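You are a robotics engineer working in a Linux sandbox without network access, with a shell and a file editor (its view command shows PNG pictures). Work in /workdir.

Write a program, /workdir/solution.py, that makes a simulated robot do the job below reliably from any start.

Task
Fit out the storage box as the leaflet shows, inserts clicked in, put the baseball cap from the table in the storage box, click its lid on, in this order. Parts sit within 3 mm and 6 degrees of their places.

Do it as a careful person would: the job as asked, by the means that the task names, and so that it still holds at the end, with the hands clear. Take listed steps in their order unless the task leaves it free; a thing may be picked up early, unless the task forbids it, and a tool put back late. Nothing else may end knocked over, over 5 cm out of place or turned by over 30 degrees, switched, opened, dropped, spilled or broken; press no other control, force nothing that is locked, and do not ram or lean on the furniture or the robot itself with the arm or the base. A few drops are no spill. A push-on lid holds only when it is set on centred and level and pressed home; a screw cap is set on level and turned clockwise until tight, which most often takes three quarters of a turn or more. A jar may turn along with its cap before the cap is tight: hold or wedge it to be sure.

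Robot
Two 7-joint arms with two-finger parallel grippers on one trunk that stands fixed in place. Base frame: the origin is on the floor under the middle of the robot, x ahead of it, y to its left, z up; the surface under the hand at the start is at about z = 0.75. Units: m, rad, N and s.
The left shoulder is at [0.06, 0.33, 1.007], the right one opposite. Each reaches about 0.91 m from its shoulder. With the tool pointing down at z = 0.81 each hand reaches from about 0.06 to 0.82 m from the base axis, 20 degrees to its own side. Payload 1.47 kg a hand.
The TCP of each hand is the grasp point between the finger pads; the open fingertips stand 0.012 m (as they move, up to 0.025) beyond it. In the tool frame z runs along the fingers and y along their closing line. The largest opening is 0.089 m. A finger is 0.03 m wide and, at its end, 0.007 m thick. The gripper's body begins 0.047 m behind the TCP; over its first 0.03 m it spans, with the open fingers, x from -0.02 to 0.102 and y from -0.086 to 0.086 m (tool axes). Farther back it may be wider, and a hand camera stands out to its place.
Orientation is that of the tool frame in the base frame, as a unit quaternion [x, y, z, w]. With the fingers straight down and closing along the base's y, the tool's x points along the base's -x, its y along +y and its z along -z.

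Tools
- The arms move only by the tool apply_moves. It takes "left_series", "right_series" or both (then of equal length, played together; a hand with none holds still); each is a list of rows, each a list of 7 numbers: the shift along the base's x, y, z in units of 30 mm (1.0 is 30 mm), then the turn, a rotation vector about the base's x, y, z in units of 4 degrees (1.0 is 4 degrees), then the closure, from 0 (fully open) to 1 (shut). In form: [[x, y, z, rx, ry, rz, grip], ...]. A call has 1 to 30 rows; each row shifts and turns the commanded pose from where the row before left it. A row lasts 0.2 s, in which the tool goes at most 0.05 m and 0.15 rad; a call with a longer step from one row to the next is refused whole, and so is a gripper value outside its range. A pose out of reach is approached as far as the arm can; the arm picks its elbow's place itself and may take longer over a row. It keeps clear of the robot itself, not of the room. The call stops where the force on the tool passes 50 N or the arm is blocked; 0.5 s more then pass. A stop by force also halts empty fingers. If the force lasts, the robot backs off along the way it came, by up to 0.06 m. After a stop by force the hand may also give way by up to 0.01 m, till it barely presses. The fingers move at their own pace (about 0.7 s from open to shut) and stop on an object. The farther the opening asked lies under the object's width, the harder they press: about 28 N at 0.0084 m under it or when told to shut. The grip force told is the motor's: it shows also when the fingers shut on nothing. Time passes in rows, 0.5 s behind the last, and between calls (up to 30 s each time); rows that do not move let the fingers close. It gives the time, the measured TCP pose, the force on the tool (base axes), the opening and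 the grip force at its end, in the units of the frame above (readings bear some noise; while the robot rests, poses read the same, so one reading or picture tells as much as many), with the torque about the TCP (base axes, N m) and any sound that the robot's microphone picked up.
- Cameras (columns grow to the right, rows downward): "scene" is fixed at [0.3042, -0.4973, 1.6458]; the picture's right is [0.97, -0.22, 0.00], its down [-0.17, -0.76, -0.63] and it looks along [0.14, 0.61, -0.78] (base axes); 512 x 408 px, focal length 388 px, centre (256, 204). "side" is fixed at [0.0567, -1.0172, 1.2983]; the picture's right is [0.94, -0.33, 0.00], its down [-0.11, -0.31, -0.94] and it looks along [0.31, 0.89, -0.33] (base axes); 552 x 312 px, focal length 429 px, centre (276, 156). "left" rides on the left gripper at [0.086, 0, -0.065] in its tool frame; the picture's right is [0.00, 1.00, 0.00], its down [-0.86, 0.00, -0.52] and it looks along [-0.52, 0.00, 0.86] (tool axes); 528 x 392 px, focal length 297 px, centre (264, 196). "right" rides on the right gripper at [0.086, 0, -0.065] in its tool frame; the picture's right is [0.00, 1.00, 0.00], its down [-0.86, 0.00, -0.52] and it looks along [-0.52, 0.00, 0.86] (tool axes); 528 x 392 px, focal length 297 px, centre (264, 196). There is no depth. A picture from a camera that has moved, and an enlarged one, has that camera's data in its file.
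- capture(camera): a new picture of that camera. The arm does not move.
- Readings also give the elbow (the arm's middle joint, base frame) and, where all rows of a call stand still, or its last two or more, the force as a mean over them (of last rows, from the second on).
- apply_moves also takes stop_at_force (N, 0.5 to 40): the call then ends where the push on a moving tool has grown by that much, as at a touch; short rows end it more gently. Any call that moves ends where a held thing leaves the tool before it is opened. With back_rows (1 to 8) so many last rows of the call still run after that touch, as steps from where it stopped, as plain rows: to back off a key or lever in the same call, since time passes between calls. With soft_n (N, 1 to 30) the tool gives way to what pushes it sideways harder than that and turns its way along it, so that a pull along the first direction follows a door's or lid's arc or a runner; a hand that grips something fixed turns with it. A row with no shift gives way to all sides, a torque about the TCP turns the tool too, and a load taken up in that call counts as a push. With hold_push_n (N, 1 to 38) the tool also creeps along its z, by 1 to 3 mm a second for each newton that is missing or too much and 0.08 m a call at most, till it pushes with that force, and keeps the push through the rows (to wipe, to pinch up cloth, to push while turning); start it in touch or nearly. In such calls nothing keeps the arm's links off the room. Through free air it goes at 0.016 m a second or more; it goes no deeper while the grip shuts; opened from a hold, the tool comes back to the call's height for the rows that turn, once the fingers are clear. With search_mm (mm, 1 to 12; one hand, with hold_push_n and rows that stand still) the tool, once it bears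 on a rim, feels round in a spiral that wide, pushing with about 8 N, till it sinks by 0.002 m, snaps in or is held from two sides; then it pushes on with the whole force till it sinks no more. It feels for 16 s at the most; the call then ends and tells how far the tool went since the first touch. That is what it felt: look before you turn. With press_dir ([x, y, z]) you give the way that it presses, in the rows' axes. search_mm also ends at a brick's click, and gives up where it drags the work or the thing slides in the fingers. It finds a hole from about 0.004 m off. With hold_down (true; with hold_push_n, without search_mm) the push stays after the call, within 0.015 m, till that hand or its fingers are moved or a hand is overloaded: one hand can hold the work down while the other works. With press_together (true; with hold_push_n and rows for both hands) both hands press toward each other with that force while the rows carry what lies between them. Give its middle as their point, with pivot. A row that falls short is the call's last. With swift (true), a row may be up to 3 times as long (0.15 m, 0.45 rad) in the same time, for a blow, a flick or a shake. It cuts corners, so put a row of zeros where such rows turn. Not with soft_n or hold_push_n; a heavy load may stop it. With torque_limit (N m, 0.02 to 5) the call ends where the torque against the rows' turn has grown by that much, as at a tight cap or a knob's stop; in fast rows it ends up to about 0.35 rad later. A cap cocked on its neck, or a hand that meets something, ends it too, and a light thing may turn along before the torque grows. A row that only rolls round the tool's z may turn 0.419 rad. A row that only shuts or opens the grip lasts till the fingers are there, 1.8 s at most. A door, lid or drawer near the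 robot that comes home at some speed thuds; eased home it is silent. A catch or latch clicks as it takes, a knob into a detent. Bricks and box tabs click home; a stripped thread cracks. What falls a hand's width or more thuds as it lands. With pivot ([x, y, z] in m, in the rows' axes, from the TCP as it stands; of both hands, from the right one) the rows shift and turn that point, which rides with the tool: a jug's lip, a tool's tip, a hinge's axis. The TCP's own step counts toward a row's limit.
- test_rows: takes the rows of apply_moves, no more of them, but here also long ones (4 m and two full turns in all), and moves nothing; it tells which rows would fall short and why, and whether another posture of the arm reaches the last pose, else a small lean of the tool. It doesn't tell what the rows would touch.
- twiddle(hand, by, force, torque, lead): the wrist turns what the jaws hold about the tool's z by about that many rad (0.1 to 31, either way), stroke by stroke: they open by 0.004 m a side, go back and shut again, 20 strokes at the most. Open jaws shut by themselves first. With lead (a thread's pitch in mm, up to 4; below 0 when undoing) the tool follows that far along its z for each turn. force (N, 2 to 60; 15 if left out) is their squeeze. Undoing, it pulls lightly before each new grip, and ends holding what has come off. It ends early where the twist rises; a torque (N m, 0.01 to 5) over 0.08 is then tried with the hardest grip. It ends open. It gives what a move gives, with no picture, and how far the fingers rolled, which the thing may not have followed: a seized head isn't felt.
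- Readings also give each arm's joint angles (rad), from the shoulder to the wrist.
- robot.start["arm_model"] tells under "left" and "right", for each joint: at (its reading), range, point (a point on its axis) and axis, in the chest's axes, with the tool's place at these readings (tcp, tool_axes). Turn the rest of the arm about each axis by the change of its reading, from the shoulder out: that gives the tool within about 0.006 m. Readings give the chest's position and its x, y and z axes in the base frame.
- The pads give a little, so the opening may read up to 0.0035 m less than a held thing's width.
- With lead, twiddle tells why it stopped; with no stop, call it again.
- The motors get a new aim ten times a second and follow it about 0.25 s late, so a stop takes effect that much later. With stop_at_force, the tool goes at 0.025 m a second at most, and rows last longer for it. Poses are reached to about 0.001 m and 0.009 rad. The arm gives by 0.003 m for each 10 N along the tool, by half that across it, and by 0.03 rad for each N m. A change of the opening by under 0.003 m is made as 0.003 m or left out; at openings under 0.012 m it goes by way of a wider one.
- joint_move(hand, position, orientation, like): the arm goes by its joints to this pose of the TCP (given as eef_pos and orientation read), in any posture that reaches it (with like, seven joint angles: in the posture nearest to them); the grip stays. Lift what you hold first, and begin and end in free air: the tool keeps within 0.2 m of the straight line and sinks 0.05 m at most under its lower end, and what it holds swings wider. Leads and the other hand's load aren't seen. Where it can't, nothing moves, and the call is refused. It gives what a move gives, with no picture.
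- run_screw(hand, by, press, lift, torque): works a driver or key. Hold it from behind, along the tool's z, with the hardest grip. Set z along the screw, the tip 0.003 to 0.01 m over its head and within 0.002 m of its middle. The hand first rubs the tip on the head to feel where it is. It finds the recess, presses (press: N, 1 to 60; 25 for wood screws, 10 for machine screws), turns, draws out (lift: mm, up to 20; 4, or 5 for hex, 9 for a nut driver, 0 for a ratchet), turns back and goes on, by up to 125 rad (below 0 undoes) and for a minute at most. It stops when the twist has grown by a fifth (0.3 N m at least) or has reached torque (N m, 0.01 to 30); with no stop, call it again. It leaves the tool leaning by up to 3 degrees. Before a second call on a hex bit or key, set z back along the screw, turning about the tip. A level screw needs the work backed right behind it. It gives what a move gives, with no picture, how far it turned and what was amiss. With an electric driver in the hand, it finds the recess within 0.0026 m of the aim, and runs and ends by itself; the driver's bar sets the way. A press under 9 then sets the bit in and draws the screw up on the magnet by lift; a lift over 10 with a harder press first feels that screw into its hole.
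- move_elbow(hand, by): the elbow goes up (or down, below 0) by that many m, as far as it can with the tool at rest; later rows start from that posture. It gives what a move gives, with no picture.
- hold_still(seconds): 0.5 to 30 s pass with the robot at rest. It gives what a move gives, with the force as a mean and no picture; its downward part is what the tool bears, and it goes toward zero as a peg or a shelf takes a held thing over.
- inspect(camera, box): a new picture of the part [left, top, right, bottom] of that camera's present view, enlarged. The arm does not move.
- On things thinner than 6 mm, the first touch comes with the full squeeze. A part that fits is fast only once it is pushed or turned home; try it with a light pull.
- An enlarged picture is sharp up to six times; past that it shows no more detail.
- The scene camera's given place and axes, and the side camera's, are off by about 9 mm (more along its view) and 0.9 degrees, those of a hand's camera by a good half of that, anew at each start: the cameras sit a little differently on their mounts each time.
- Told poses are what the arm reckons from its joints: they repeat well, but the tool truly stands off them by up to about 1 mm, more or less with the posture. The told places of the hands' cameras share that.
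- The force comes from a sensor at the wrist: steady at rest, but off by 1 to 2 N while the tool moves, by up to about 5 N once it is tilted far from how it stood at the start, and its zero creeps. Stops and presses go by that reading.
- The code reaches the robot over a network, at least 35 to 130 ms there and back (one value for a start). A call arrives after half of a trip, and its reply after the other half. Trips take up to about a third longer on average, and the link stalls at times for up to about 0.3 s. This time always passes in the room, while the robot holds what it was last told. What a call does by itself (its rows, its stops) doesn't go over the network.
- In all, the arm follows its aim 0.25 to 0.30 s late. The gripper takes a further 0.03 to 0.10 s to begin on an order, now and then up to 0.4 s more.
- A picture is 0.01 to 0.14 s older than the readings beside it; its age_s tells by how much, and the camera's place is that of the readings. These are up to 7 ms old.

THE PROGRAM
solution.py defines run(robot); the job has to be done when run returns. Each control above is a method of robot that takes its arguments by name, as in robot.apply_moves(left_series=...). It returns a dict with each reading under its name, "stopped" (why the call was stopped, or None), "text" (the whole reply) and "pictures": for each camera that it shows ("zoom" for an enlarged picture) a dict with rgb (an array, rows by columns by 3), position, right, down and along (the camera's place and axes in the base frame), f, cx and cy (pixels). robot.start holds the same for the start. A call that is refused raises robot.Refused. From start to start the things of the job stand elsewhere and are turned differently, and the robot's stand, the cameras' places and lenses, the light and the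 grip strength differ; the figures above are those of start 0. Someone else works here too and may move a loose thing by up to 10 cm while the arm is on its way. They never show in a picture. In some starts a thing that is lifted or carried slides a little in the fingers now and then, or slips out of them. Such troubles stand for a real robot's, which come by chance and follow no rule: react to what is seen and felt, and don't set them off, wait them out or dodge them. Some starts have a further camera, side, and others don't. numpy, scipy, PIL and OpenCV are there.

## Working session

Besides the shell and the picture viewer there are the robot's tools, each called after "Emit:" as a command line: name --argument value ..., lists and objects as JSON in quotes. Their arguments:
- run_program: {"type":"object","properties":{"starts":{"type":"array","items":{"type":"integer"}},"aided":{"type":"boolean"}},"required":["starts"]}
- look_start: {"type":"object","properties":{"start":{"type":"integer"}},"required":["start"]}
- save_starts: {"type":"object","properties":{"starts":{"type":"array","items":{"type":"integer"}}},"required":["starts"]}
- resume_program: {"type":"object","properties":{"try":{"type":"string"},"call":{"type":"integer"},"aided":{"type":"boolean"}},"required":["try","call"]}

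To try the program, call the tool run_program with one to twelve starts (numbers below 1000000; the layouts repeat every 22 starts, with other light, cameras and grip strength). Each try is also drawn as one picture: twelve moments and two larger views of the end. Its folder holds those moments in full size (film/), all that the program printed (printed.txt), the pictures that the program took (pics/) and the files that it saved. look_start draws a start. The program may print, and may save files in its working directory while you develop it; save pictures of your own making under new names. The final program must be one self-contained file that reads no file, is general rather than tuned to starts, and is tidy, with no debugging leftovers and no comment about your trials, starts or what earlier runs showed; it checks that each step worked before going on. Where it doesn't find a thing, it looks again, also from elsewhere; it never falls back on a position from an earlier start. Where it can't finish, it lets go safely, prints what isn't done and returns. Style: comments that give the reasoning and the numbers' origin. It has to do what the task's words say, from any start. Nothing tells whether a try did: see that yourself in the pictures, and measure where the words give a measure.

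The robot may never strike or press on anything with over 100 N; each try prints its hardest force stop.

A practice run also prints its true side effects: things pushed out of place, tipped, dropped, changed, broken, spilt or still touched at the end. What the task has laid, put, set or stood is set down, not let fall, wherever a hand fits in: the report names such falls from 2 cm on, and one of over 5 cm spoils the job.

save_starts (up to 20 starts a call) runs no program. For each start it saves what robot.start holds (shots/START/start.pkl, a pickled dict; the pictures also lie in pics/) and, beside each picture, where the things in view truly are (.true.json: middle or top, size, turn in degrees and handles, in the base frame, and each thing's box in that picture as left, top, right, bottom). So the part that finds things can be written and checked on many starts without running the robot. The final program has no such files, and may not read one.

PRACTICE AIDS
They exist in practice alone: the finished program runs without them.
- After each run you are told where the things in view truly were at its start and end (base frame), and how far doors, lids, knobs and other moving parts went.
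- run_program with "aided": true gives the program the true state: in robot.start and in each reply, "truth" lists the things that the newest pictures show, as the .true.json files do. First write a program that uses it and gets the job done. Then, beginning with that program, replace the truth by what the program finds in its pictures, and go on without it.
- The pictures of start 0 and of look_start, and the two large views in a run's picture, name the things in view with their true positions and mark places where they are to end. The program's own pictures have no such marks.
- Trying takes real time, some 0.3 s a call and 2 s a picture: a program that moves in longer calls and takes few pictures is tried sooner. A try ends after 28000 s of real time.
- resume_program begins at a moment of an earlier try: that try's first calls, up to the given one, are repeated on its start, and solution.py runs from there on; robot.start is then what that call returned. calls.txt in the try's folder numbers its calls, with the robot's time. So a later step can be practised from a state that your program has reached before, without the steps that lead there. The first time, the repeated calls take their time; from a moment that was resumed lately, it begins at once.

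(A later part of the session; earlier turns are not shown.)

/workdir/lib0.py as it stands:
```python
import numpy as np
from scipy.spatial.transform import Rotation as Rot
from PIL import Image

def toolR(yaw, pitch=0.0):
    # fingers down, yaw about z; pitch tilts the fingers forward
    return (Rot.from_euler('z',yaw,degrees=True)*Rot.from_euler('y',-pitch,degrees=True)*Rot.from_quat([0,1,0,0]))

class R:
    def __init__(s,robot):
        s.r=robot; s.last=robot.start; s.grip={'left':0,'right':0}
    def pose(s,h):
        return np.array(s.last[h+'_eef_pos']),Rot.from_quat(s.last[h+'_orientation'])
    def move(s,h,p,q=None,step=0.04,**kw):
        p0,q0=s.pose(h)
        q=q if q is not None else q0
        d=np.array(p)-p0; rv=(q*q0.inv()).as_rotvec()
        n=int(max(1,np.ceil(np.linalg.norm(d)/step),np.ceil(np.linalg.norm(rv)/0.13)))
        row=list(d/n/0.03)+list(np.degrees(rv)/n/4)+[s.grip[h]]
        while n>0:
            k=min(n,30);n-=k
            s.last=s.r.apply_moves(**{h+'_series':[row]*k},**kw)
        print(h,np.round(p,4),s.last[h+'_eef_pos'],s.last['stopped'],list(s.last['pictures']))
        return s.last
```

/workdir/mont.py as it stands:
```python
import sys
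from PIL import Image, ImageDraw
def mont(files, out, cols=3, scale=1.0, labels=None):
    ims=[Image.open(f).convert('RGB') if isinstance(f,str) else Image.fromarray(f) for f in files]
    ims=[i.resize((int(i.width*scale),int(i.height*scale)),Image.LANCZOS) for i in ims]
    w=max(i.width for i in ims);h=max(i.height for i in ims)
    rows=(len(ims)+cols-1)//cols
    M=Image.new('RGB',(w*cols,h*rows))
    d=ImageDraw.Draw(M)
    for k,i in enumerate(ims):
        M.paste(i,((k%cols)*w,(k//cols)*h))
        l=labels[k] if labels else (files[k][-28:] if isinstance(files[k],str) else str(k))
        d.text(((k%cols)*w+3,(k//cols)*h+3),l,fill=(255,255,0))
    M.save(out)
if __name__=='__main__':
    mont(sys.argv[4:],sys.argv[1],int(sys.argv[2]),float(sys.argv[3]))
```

Emit:
run_program --starts '[0]' --aided true

```text
start 0: the program ran to its end; ended at 17 s after 25 calls; force stops 0; side effects: none; picture: runs/004_start0/film.png
truly, at the start (base frame, m): storage box middle [0.652, 0.4, 0.8], turned -90.0 degrees; crown support middle [0.503, 0.096, 0.779], turned -41.0 degrees; brim rest middle [0.39, -0.218, 0.768], turned 0.0 degrees; cedar ring middle [0.386, -0.114, 0.766], turned -89.0 degrees; drying capsule middle [0.552, -0.114, 0.768], turned 98.0 degrees; cedar ring middle [0.467, -0.126, 0.766], turned -17.0 degrees; drying capsule middle [0.509, -0.277, 0.76], turned 45.0 degrees; baseball cap middle [0.766, 0.153, 0.766], its own corners [[0.63, 0.236, 0.754], [0.63, 0.09, 0.758], [0.843, 0.073, 0.77], [0.841, 0.204, 0.754]], 72% lying open; storage box top [0.652, 0.4, 0.753], turned -90.0 degrees; box lid middle [0.598, 0.713, 0.758], turned -92.0 degrees; cap storage board middle [0.455, 0.012, 0.754], turned -89.0 degrees
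truly, at the end (base frame, m): storage box middle [0.652, 0.4, 0.8], turned -90.0 degrees; crown support middle [0.503, 0.096, 0.779], turned -41.0 degrees; brim rest middle [0.39, -0.218, 0.768], turned 0.0 degrees; cedar ring middle [0.386, -0.114, 0.766], turned -89.0 degrees; drying capsule middle [0.552, -0.114, 0.768], turned 98.0 degrees; cedar ring middle [0.467, -0.126, 0.766], turned -17.0 degrees; drying capsule middle [0.509, -0.277, 0.76], turned 45.0 degrees; baseball cap middle [0.766, 0.153, 0.766], its own corners [[0.63, 0.236, 0.754], [0.63, 0.09, 0.758], [0.843, 0.073, 0.77], [0.841, 0.204, 0.754]], 72% lying open; storage box top [0.652, 0.4, 0.753], turned -90.0 degrees; box lid middle [0.598, 0.713, 0.758], turned -92.0 degrees; cap storage board middle [0.455, 0.012, 0.754], turned -89.0 degrees; cap brush middle [0.609, -0.528, 0.766], turned -62.0 degrees
left [0.7  0.45 1.05] [0.6999, 0.4506, 1.0495] None []
left [0.45 0.45 1.05] [0.4496, 0.4496, 1.0507] None []
right [0.5  0.1  0.95] [0.5005, 0.0995, 0.9514] None []
right [ 0.45 -0.18  0.88] [0.4499, -0.1784, 0.8793] None []
```

```bash
cd /workdir; ls runs/004_start0/pics/*.png; python3 - <<'E'
from mont import mont
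import glob, numpy as np
from PIL import Image
fs=sorted(glob.glob('runs/004_start0/pics/*_zoom.png'))
ims=[np.array(Image.open(f).convert('RGB'))[::-1,::-1].copy() for f in fs[:8]]
mont([ims[i] for i in (0,2,4,6,1,3,5,7)],'v/a.png',4,0.95)
mont(sorted(glob.glob('runs/004_start0/pics/*.png'))[13:],'v/b.png',3,1.15)
E
```

```text
runs/004_start0/pics/000_left.png
runs/004_start0/pics/000_right.png
runs/004_start0/pics/000_scene.png
runs/004_start0/pics/000_side.png
runs/004_start0/pics/003_left.png
runs/004_start0/pics/004_zoom.png
runs/004_start0/pics/005_zoom.png
runs/004_start0/pics/006_zoom.png
runs/004_start0/pics/007_zoom.png
runs/004_start0/pics/008_zoom.png
runs/004_start0/pics/009_zoom.png
runs/004_start0/pics/010_zoom.png
runs/004_start0/pics/011_zoom.png
runs/004_start0/pics/016_right.png
runs/004_start0/pics/017_zoom.png
runs/004_start0/pics/018_zoom.png
runs/004_start0/pics/019_zoom.png
runs/004_start0/pics/023_right.png
runs/004_start0/pics/024_zoom.png
runs/004_start0/pics/025_zoom.png
runs/004_start0/pics/026_zoom.png
runs/004_start0/pics/027_zoom.png
```

View /workdir/v/a.png

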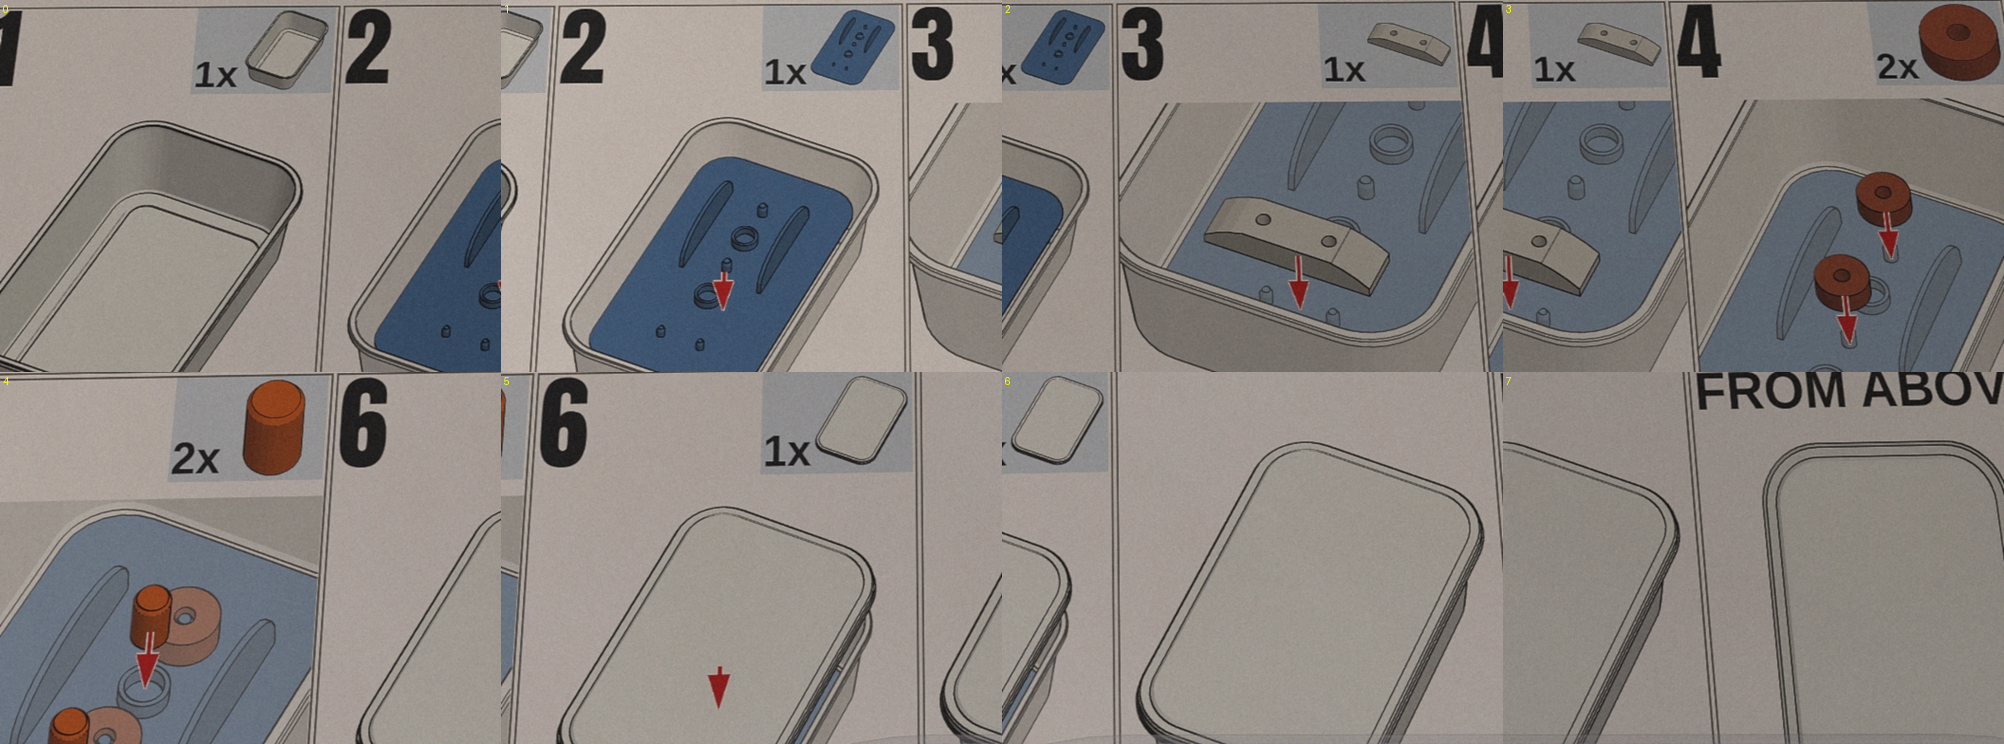

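View /workdir/v/b.png

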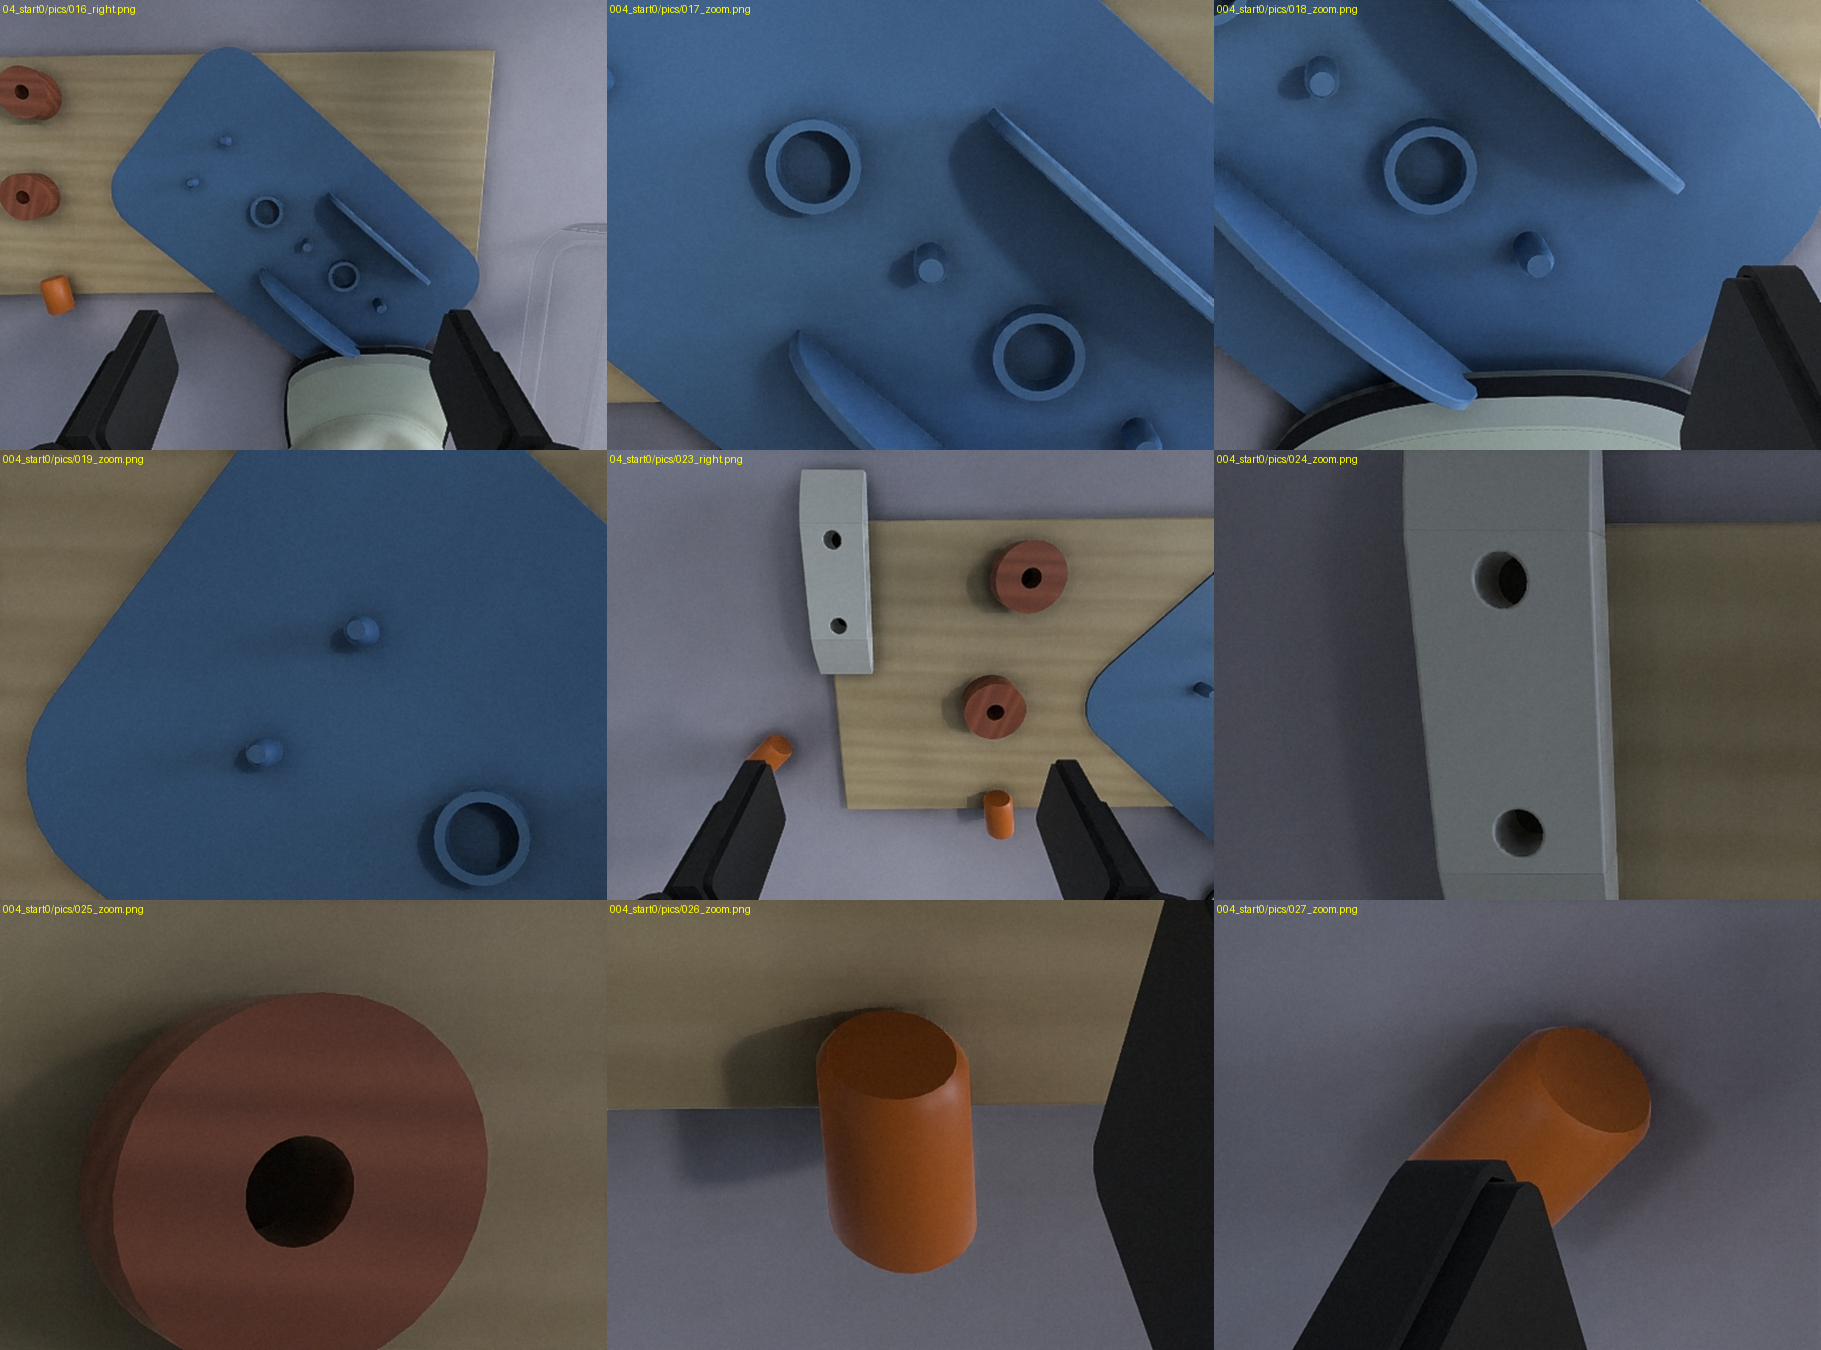

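```bash
cd /workdir; cat >> lib0.py <<'E'

def proj(c,P):
    d=np.array(P)-c['position']
    z=d@c['along']
    return c['cx']+c['f']*(d@c['right'])/z, c['cy']+c['f']*(d@c['down'])/z
def zoom(robot,cam,c,P,w):
    u,v=proj(c,P)
    H,W=c['rgb'].shape[:2]
    h=w*H/W
    u=np.clip(u,w/2,W-w/2);v=np.clip(v,h/2,H-h/2)
    return robot.inspect(camera=cam,box=[int(u-w/2),int(v-h/2),int(u+w/2),int(v+h/2)])
E
cp lib0.py solution.py; cat >> solution.py <<'E'
def run(robot):
    r=R(robot)
    r.move('left',[0.45,0.53,0.95],toolR(0,-20))
    robot.hold_still(seconds=1)
    c=robot.capture(camera='left')['pictures']['left']
    zoom(robot,'left',c,[0.42,0.62,0.76],150)
    r.move('left',[0.5,0.62,0.84],toolR(0,0))
    robot.hold_still(seconds=1)
    c=robot.capture(camera='left')['pictures']['left']
    zoom(robot,'left',c,[0.43,0.62,0.76],250)
    r.move('left',[0.30,0.62,0.84],toolR(0,30))
    r.move('left',[0.36,0.60,0.79],toolR(0,55))
    robot.hold_still(seconds=1)
    c=robot.capture(camera='left')['pictures']['left']
    zoom(robot,'left',c,[0.43,0.62,0.76],120)
    zoom(robot,'left',c,[0.48,0.50,0.84],160)
    zoom(robot,'left',c,[0.50,0.48,0.76],160)
    c=robot.capture(camera='side')['pictures']['side']
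    zoom(robot,'side',c,[0.3895, -0.0399, 1.12],110)
    c=robot.capture(camera='scene')['pictures']['scene']
    r.move('right',[0.39,-0.1,1.0],toolR(90,0))
    zoom(robot,'side',robot.capture(camera='side')['pictures']['side'],[0.3895, -0.1, 1.06],130)
    r.grip['right']=1
    r.move('right',[0.39,-0.1,1.0],toolR(90,0))
    zoom(robot,'side',robot.capture(camera='side')['pictures']['side'],[0.3895, -0.1, 1.06],130)
E
```

```text
(no output)
```

Emit:
run_program --starts '[0]' --aided true

```text
start 0: the program ran to its end; ended at 18 s after 24 calls; force stops 0; side effects: none; picture: runs/005_start0/film.png
truly, at the start (base frame, m): storage box middle [0.652, 0.4, 0.8], turned -90.0 degrees; crown support middle [0.503, 0.096, 0.779], turned -41.0 degrees; brim rest middle [0.39, -0.218, 0.768], turned 0.0 degrees; cedar ring middle [0.386, -0.114, 0.766], turned -89.0 degrees; drying capsule middle [0.552, -0.114, 0.768], turned 98.0 degrees; cedar ring middle [0.467, -0.126, 0.766], turned -17.0 degrees; drying capsule middle [0.509, -0.277, 0.76], turned 45.0 degrees; baseball cap middle [0.766, 0.153, 0.766], its own corners [[0.63, 0.236, 0.754], [0.63, 0.09, 0.758], [0.843, 0.073, 0.77], [0.841, 0.204, 0.754]], 72% lying open; storage box top [0.652, 0.4, 0.753], turned -90.0 degrees; box lid middle [0.598, 0.713, 0.758], turned -92.0 degrees; cap storage board middle [0.455, 0.012, 0.754], turned -89.0 degrees
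truly, at the end (base frame, m): storage box middle [0.652, 0.4, 0.8], turned -90.0 degrees; crown support middle [0.503, 0.096, 0.779], turned -41.0 degrees; brim rest middle [0.39, -0.218, 0.768], turned 0.0 degrees; cedar ring middle [0.386, -0.114, 0.766], turned -89.0 degrees; drying capsule middle [0.552, -0.114, 0.768], turned 98.0 degrees; cedar ring middle [0.467, -0.126, 0.766], turned -17.0 degrees; drying capsule middle [0.509, -0.277, 0.76], turned 45.0 degrees; baseball cap middle [0.766, 0.153, 0.766], its own corners [[0.63, 0.236, 0.754], [0.63, 0.09, 0.758], [0.843, 0.073, 0.77], [0.841, 0.204, 0.754]], 72% lying open; storage box top [0.652, 0.4, 0.753], turned -90.0 degrees; box lid middle [0.598, 0.713, 0.758], turned -92.0 degrees; cap storage board middle [0.455, 0.012, 0.754], turned -89.0 degrees
left [0.45 0.53 0.95] [0.4501, 0.53, 0.9501] None []
left [0.5  0.62 0.84] [0.4997, 0.6191, 0.8415] None []
left [0.3  0.62 0.84] [0.3788, 0.6211, 0.8391] None []
left [0.36 0.6  0.79] [0.3783, 0.6214, 0.8365] None []
right [ 0.39 -0.1   1.  ] [0.3895, -0.0999, 0.9998] None []
right [ 0.39 -0.1   1.  ] [0.3905, -0.1001, 1.0] None []
```

```bash
cd /workdir; python3 mont.py v/a.png 3 1.15 $(ls runs/005_start0/pics/*.png | tail -n +5 | grep -v -e scene -e side)
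```

```text
(no output)
```

View /workdir/v/a.png

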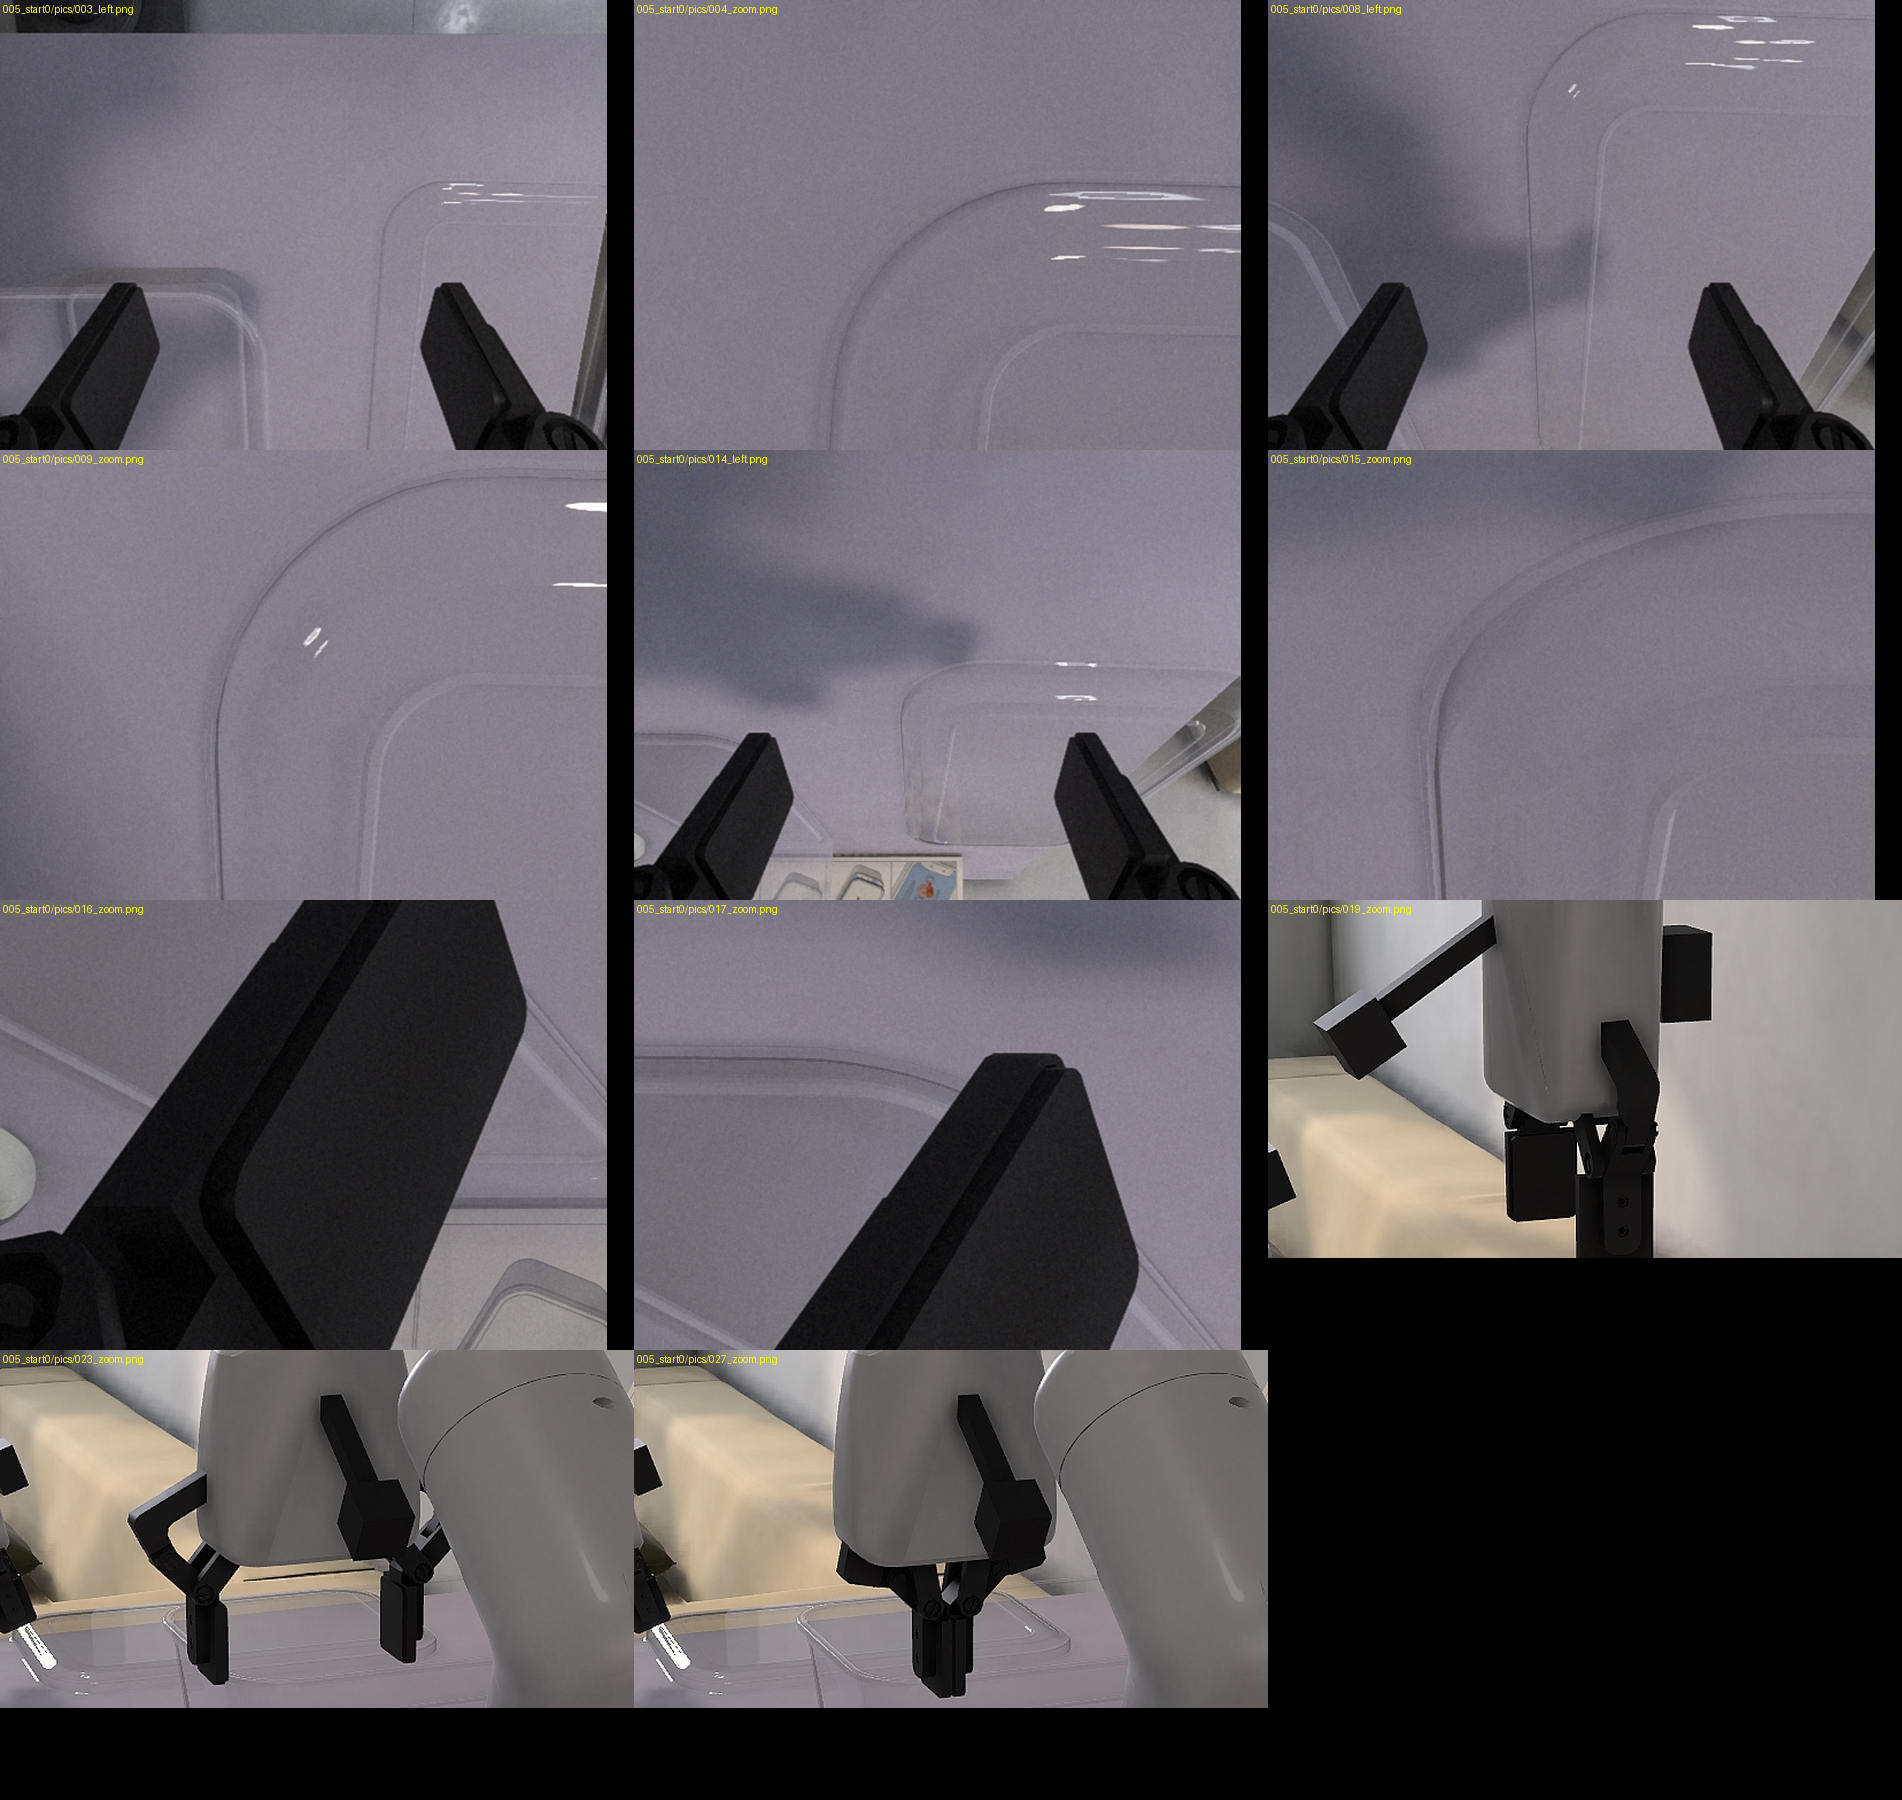

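```bash
cd /workdir
cp lib0.py solution.py; cat >> solution.py <<'E'
def probe(r,robot,h,x,y,z0,yaw,zmin=0.765):
    r.move(h,[x,y,z0],toolR(yaw,0))
    n=int((z0-zmin)/0.002)
    a=robot.apply_moves(**{h+'_series':[[0,0,-(z0-zmin)/0.03/min(n,30),0,0,0,1]]*min(n,30)},stop_at_force=2)
    r.last=a
    p=a[h+'_eef_pos']
    print('PROBE',x,y,p,a[h+'_ft_force'],a['stopped'])
    r.move(h,[x,y,z0],toolR(yaw,0))
    return a
def run(robot):
    r=R(robot)
    import builtins
    r.grip['left']=1
    r.move('left',[0.55,0.57,0.93],toolR(0,0))
    a=probe(r,robot,'left',0.55,0.57,0.80,0)
    print(a['text'])
    for y in (0.592,0.598,0.604,0.61,0.616,0.622,0.63,0.638,0.646,0.66,0.71):
        probe(r,robot,'left',0.598,y,0.80,0)
    r.move('left',[0.6,0.71,0.93],toolR(0,0))
    r.move('left',[0.65,0.4,0.93],toolR(0,0))
    probe(r,robot,'left',0.65,0.4,0.80,0)
    probe(r,robot,'left',0.65,0.44,0.80,0)
    r.move('left',[0.65,0.4,0.93],toolR(0,0))
    for y in (0.512,0.505,0.498):
        r.move('left',[0.65,y,0.90],toolR(0,0))
        probe(r,robot,'left',0.65,y,0.885,0,0.85)
E
sed -i "s/^        print(h,np.round(p,4)/        if s.last['stopped']: print(h,np.round(p,4)/" solution.py
```

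```text
(no output)
```

Emit:
run_program --starts '[0]' --aided true

```text
start 0: the program ran to its end; ended at 86 s after 58 calls; force stops 0; side effects: none; picture: runs/006_start0/film.png
truly, at the start (base frame, m): storage box middle [0.652, 0.4, 0.8], turned -90.0 degrees; crown support middle [0.503, 0.096, 0.779], turned -41.0 degrees; brim rest middle [0.39, -0.218, 0.768], turned 0.0 degrees; cedar ring middle [0.386, -0.114, 0.766], turned -89.0 degrees; drying capsule middle [0.552, -0.114, 0.768], turned 98.0 degrees; cedar ring middle [0.467, -0.126, 0.766], turned -17.0 degrees; drying capsule middle [0.509, -0.277, 0.76], turned 45.0 degrees; baseball cap middle [0.766, 0.153, 0.766], its own corners [[0.63, 0.236, 0.754], [0.63, 0.09, 0.758], [0.843, 0.073, 0.77], [0.841, 0.204, 0.754]], 72% lying open; storage box top [0.652, 0.4, 0.753], turned -90.0 degrees; box lid middle [0.598, 0.713, 0.758], turned -92.0 degrees; cap storage board middle [0.455, 0.012, 0.754], turned -89.0 degrees
truly, at the end (base frame, m): storage box middle [0.654, 0.393, 0.8], turned -90.0 degrees; crown support middle [0.503, 0.096, 0.779], turned -41.0 degrees; brim rest middle [0.39, -0.218, 0.768], turned 0.0 degrees; cedar ring middle [0.386, -0.114, 0.766], turned -89.0 degrees; drying capsule middle [0.552, -0.114, 0.768], turned 98.0 degrees; cedar ring middle [0.467, -0.126, 0.766], turned -17.0 degrees; drying capsule middle [0.509, -0.277, 0.76], turned 45.0 degrees; baseball cap middle [0.766, 0.153, 0.766], its own corners [[0.63, 0.236, 0.754], [0.63, 0.09, 0.758], [0.843, 0.073, 0.77], [0.841, 0.204, 0.754]], 72% lying open; storage box top [0.654, 0.393, 0.753], turned -90.0 degrees; box lid middle [0.599, 0.714, 0.758],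 turned -91.0 degrees; cap storage leaflet middle [0.968, 0.47, 0.883], turned -88.0 degrees; cap storage board middle [0.455, 0.012, 0.754], turned -89.0 degrees
ked; the commanded pose now lies on the row's line, as far along as the tool got
PROBE 0.598 0.622 [0.598, 0.6214, 0.7898] [-0.1, -0.2, 0.7] stopped in row 7 (left hand): the force on the tool changed by as much as was asked; the commanded pose now lies on the row's line, as far along as the tool got
PROBE 0.598 0.63 [0.598, 0.6299, 0.7897] [0.1, -0.2, 0.6] stopped in row 7 (left hand): the force on the tool changed by as much as was asked; the commanded pose now lies on the row's line, as far along as the tool got
PROBE 0.598 0.638 [0.5983, 0.6386, 0.7897] [0.2, 0.0, 0.6] stopped in row 7 (left hand): the force on the tool changed by as much as was asked; the commanded pose now lies on the row's line, as far along as the tool got
PROBE 0.598 0.646 [0.5983, 0.6458, 0.7895] [-0.2, -0.2, 0.5] stopped in row 7 (left hand): the force on the tool changed by as much as was asked; the commanded pose now lies on the row's line, as far along as the tool got
PROBE 0.598 0.66 [0.597, 0.6485, 0.7896] [0.0, 0.0, 0.3] stopped in row 7 (left hand): the force on the tool changed by as much as was asked; the commanded pose now lies on the row's line, as far along as the tool got
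PROBE 0.598 0.71 [0.5961, 0.6522, 0.7894] [0.2, -0.5, 0.4] stopped in row 3 (left hand): the force on the tool changed by as much as was asked; the commanded pose now lies on the row's line, as far along as the tool got
PROBE 0.65 0.4 [0.6507, 0.3987, 0.777] [-0.2, -0.4, 0.4] stopped in row 14 (left hand): the force on the tool changed by as much as was asked; the commanded pose now lies on the row's line, as far along as the tool got
PROBE 0.65 0.44 [0.6505, 0.4401, 0.7771] [0.2, -0.2, 0.3] stopped in row 13 (left hand): the force on the tool changed by as much as was asked; the commanded pose now lies on the row's line, as far along as the tool got
PROBE 0.65 0.512 [0.65, 0.514, 0.8662] [-0.1, -0.2, 0.5] stopped in row 11 (left hand): the force on the tool changed by as much as was asked; the commanded pose now lies on the row's line, as far along as the tool got
PROBE 0.65 0.505 [0.6508, 0.5057, 0.8741] [0.2, -0.6, 0.6] stopped in row 7 (left hand): the force on the tool changed by as much as was asked; the commanded pose now lies on the row's line, as far along as the tool got
PROBE 0.65 0.498 [0.6503, 0.4976, 0.8743] [-0.1, -0.1, 0.0] stopped in row 7 (left hand): the force on the tool changed by as much as was asked; the commanded pose now lies on the row's line, as far along as the tool got
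```

```bash
cd /workdir; cut -c1-150 runs/006_start0/printed.txt | head -50
```

```text
PROBE 0.55 0.57 [0.5496, 0.5693, 0.7743] [0.0, 0.0, 0.6] stopped in row 15 (left hand): the force on the tool changed by as much as was asked; the com
time_s: 7.4
left_eef_pos: [0.5496, 0.5693, 0.7743]
left_orientation: [-0.001, 1.0, 0.0, 0.001]
left_ft_force: [0.0, 0.0, 0.6]
left_moment: [0.0, 0.01, -0.01]
left_finger_gap: 0.0
left_grasp_force: 22.8
left_joint angles: [1.676, -1.122, -1.866, 1.841, -1.187, 1.19, -2.906]
left_elbow: [0.1381, 0.594, 1.1199]
right_eef_pos: [0.3895, -0.0399, 1.0583]
right_orientation: [0.0, 1.0, 0.0, 0.0]
right_ft_force: [0.1, 0.1, 0.0]
right_moment: [-0.01, 0.01, 0.0]
right_finger_gap: 0.0888
right_grasp_force: 0.1
right_joint angles: [0.642, -0.138, 0.073, 1.929, 0.01, 1.351, -2.428]
right_elbow: [0.0671, -0.3199, 1.3039]
left joints allow a turn about the tool's z of: [0.175, -6.283]
chest position: [-0.0, -0.0002, 1.007]
chest axes: [[1.0, 0.0, 0.0], [0.0, 1.0, 0.0], [0.0, 0.0, 1.0]]
stopped in row 15 (left hand): the force on the tool changed by as much as was asked; the commanded pose now lies on the row's line, as far along as t
PROBE 0.598 0.592 [0.5981, 0.593, 0.7827] [0.0, 0.0, 0.6] stopped in row 11 (left hand): the force on the tool changed by as much as was asked; the co
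PROBE 0.598 0.598 [0.598, 0.5982, 0.7858] [0.0, -0.3, 0.2] stopped in row 9 (left hand): the force on the tool changed by as much as was asked; the co
PROBE 0.598 0.604 [0.5988, 0.6038, 0.787] [-0.4, 0.1, 0.4] stopped in row 9 (left hand): the force on the tool changed by as much as was asked; the co
PROBE 0.598 0.61 [0.5985, 0.6096, 0.7895] [-0.3, 0.1, 0.1] stopped in row 7 (left hand): the force on the tool changed by as much as was asked; the co
PROBE 0.598 0.616 [0.5991, 0.616, 0.7899] [0.3, -0.2, 0.3] stopped in row 7 (left hand): the force on the tool changed by as much as was asked; the co
PROBE 0.598 0.622 [0.598, 0.6214, 0.7898] [-0.1, -0.2, 0.7] stopped in row 7 (left hand): the force on the tool changed by as much as was asked; the c
PROBE 0.598 0.63 [0.598, 0.6299, 0.7897] [0.1, -0.2, 0.6] stopped in row 7 (left hand): the force on the tool changed by as much as was asked; the com
PROBE 0.598 0.638 [0.5983, 0.6386, 0.7897] [0.2, 0.0, 0.6] stopped in row 7 (left hand): the force on the tool changed by as much as was asked; the co
PROBE 0.598 0.646 [0.5983, 0.6458, 0.7895] [-0.2, -0.2, 0.5] stopped in row 7 (left hand): the force on the tool changed by as much as was asked; the 
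PROBE 0.598 0.66 [0.597, 0.6485, 0.7896] [0.0, 0.0, 0.3] stopped in row 7 (left hand): the force on the tool changed by as much as was asked; the comm
PROBE 0.598 0.71 [0.5961, 0.6522, 0.7894] [0.2, -0.5, 0.4] stopped in row 3 (left hand): the force on the tool changed by as much as was asked; the co
PROBE 0.65 0.4 [0.6507, 0.3987, 0.777] [-0.2, -0.4, 0.4] stopped in row 14 (left hand): the force on the tool changed by as much as was asked; the com
PROBE 0.65 0.44 [0.6505, 0.4401, 0.7771] [0.2, -0.2, 0.3] stopped in row 13 (left hand): the force on the tool changed by as much as was asked; the co
PROBE 0.65 0.512 [0.65, 0.514, 0.8662] [-0.1, -0.2, 0.5] stopped in row 11 (left hand): the force on the tool changed by as much as was asked; the com
PROBE 0.65 0.505 [0.6508, 0.5057, 0.8741] [0.2, -0.6, 0.6] stopped in row 7 (left hand): the force on the tool changed by as much as was asked; the co
PROBE 0.65 0.498 [0.6503, 0.4976, 0.8743] [-0.1, -0.1, 0.0] stopped in row 7 (left hand): the force on the tool changed by as much as was asked; the c
```

```bash
cd /workdir
python3 - <<'E'
import pickle,numpy as np,cv2
from scipy.spatial.transform import Rotation as Rot
from mont import mont
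for h in ('left','right'):
  for s in range(0,8):
    st=pickle.load(open(f'shots/{s}/start.pkl','rb'))
    c=st['pictures'][h]; R=Rot.from_quat(st[h+'_orientation']).as_matrix()
    print(h,s,np.round(R.T@(c['position']-st[h+'_eef_pos']),4),np.round(R.T@c['along'],4),np.round(R.T@c['right'],4),c['f'],st[h+'_finger_gap'])
ims=[]
for s in range(12):
    st=pickle.load(open(f'shots/{s}/start.pkl','rb'))
    ims.append(st['pictures']['left']['rgb'])
mont(ims,'v/a.png',4,0.9)
E
```

```text
left 0 [ 0.0856  0.0008 -0.0653] [-0.5155 -0.001   0.8569] [-9.e-04  1.e+00  6.e-04] 296.6 0.0888
left 1 [ 0.0856 -0.0011 -0.0653] [-0.5176 -0.001   0.8557] [-4.e-04  1.e+00  9.e-04] 296.6 0.0887
left 2 [ 0.0853  0.0006 -0.0652] [-0.5181 -0.0012  0.8553] [-1.8e-03  1.0e+00  3.0e-04] 296.6 0.0887
left 3 [ 0.0853 -0.0005 -0.0649] [-0.5156 -0.0016  0.8567] [-1.0e-04  1.0e+00  1.9e-03] 296.6 0.0888
left 4 [ 0.0866 -0.0011 -0.0654] [-5.171e-01 -6.000e-04  8.559e-01] [-4.e-04  1.e+00  4.e-04] 296.6 0.0888
left 5 [ 0.0856 -0.001  -0.0651] [-5.165e-01  6.000e-04  8.563e-01] [-4.e-04  1.e+00 -1.e-03] 296.6 0.0888
left 6 [ 0.085  0.    -0.065] [-0.5167  0.001   0.8562] [ 6.e-04  1.e+00 -7.e-04] 296.6 0.0888
left 7 [ 0.0871  0.0006 -0.0651] [-0.5174  0.002   0.8557] [ 0.0012  1.     -0.0016] 296.6 0.0889
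right 0 [ 0.0865 -0.0006 -0.0648] [-0.5156 -0.0015  0.8569] [-2.0e-04  1.0e+00  1.6e-03] 296.6 0.0888
right 1 [ 0.0871  0.0005 -0.0647] [-5.17e-01 -4.00e-04  8.56e-01] [3.e-04 1.e+00 7.e-04] 296.6 0.0887
right 2 [ 0.0868 -0.0007 -0.0646] [-0.5173 -0.0015  0.8559] [-2.4e-03  1.0e+00  4.0e-04] 296.6 0.0887
right 3 [ 0.087   0.0003 -0.0648] [-5.171e-01 -3.000e-04  8.559e-01] [0.0011 1.     0.001 ] 296.6 0.0888
right 4 [ 0.0873  0.0007 -0.0641] [-5.162e-01 -2.000e-04  8.565e-01] [5.e-04 1.e+00 6.e-04] 296.6 0.0888
right 5 [ 0.0869  0.0004 -0.0647] [-5.155e-01  1.000e-04  8.568e-01] [-0.e+00  1.e+00 -2.e-04] 296.6 0.0888
right 6 [ 0.087  -0.0006 -0.0648] [-0.5157  0.0009  0.8567] [-0.      1.     -0.0011] 296.6 0.0888
right 7 [ 0.0856 -0.0006 -0.0646] [-0.5169  0.0013  0.8561] [ 8.e-04  1.e+00 -1.e-03] 296.6 0.0889
```

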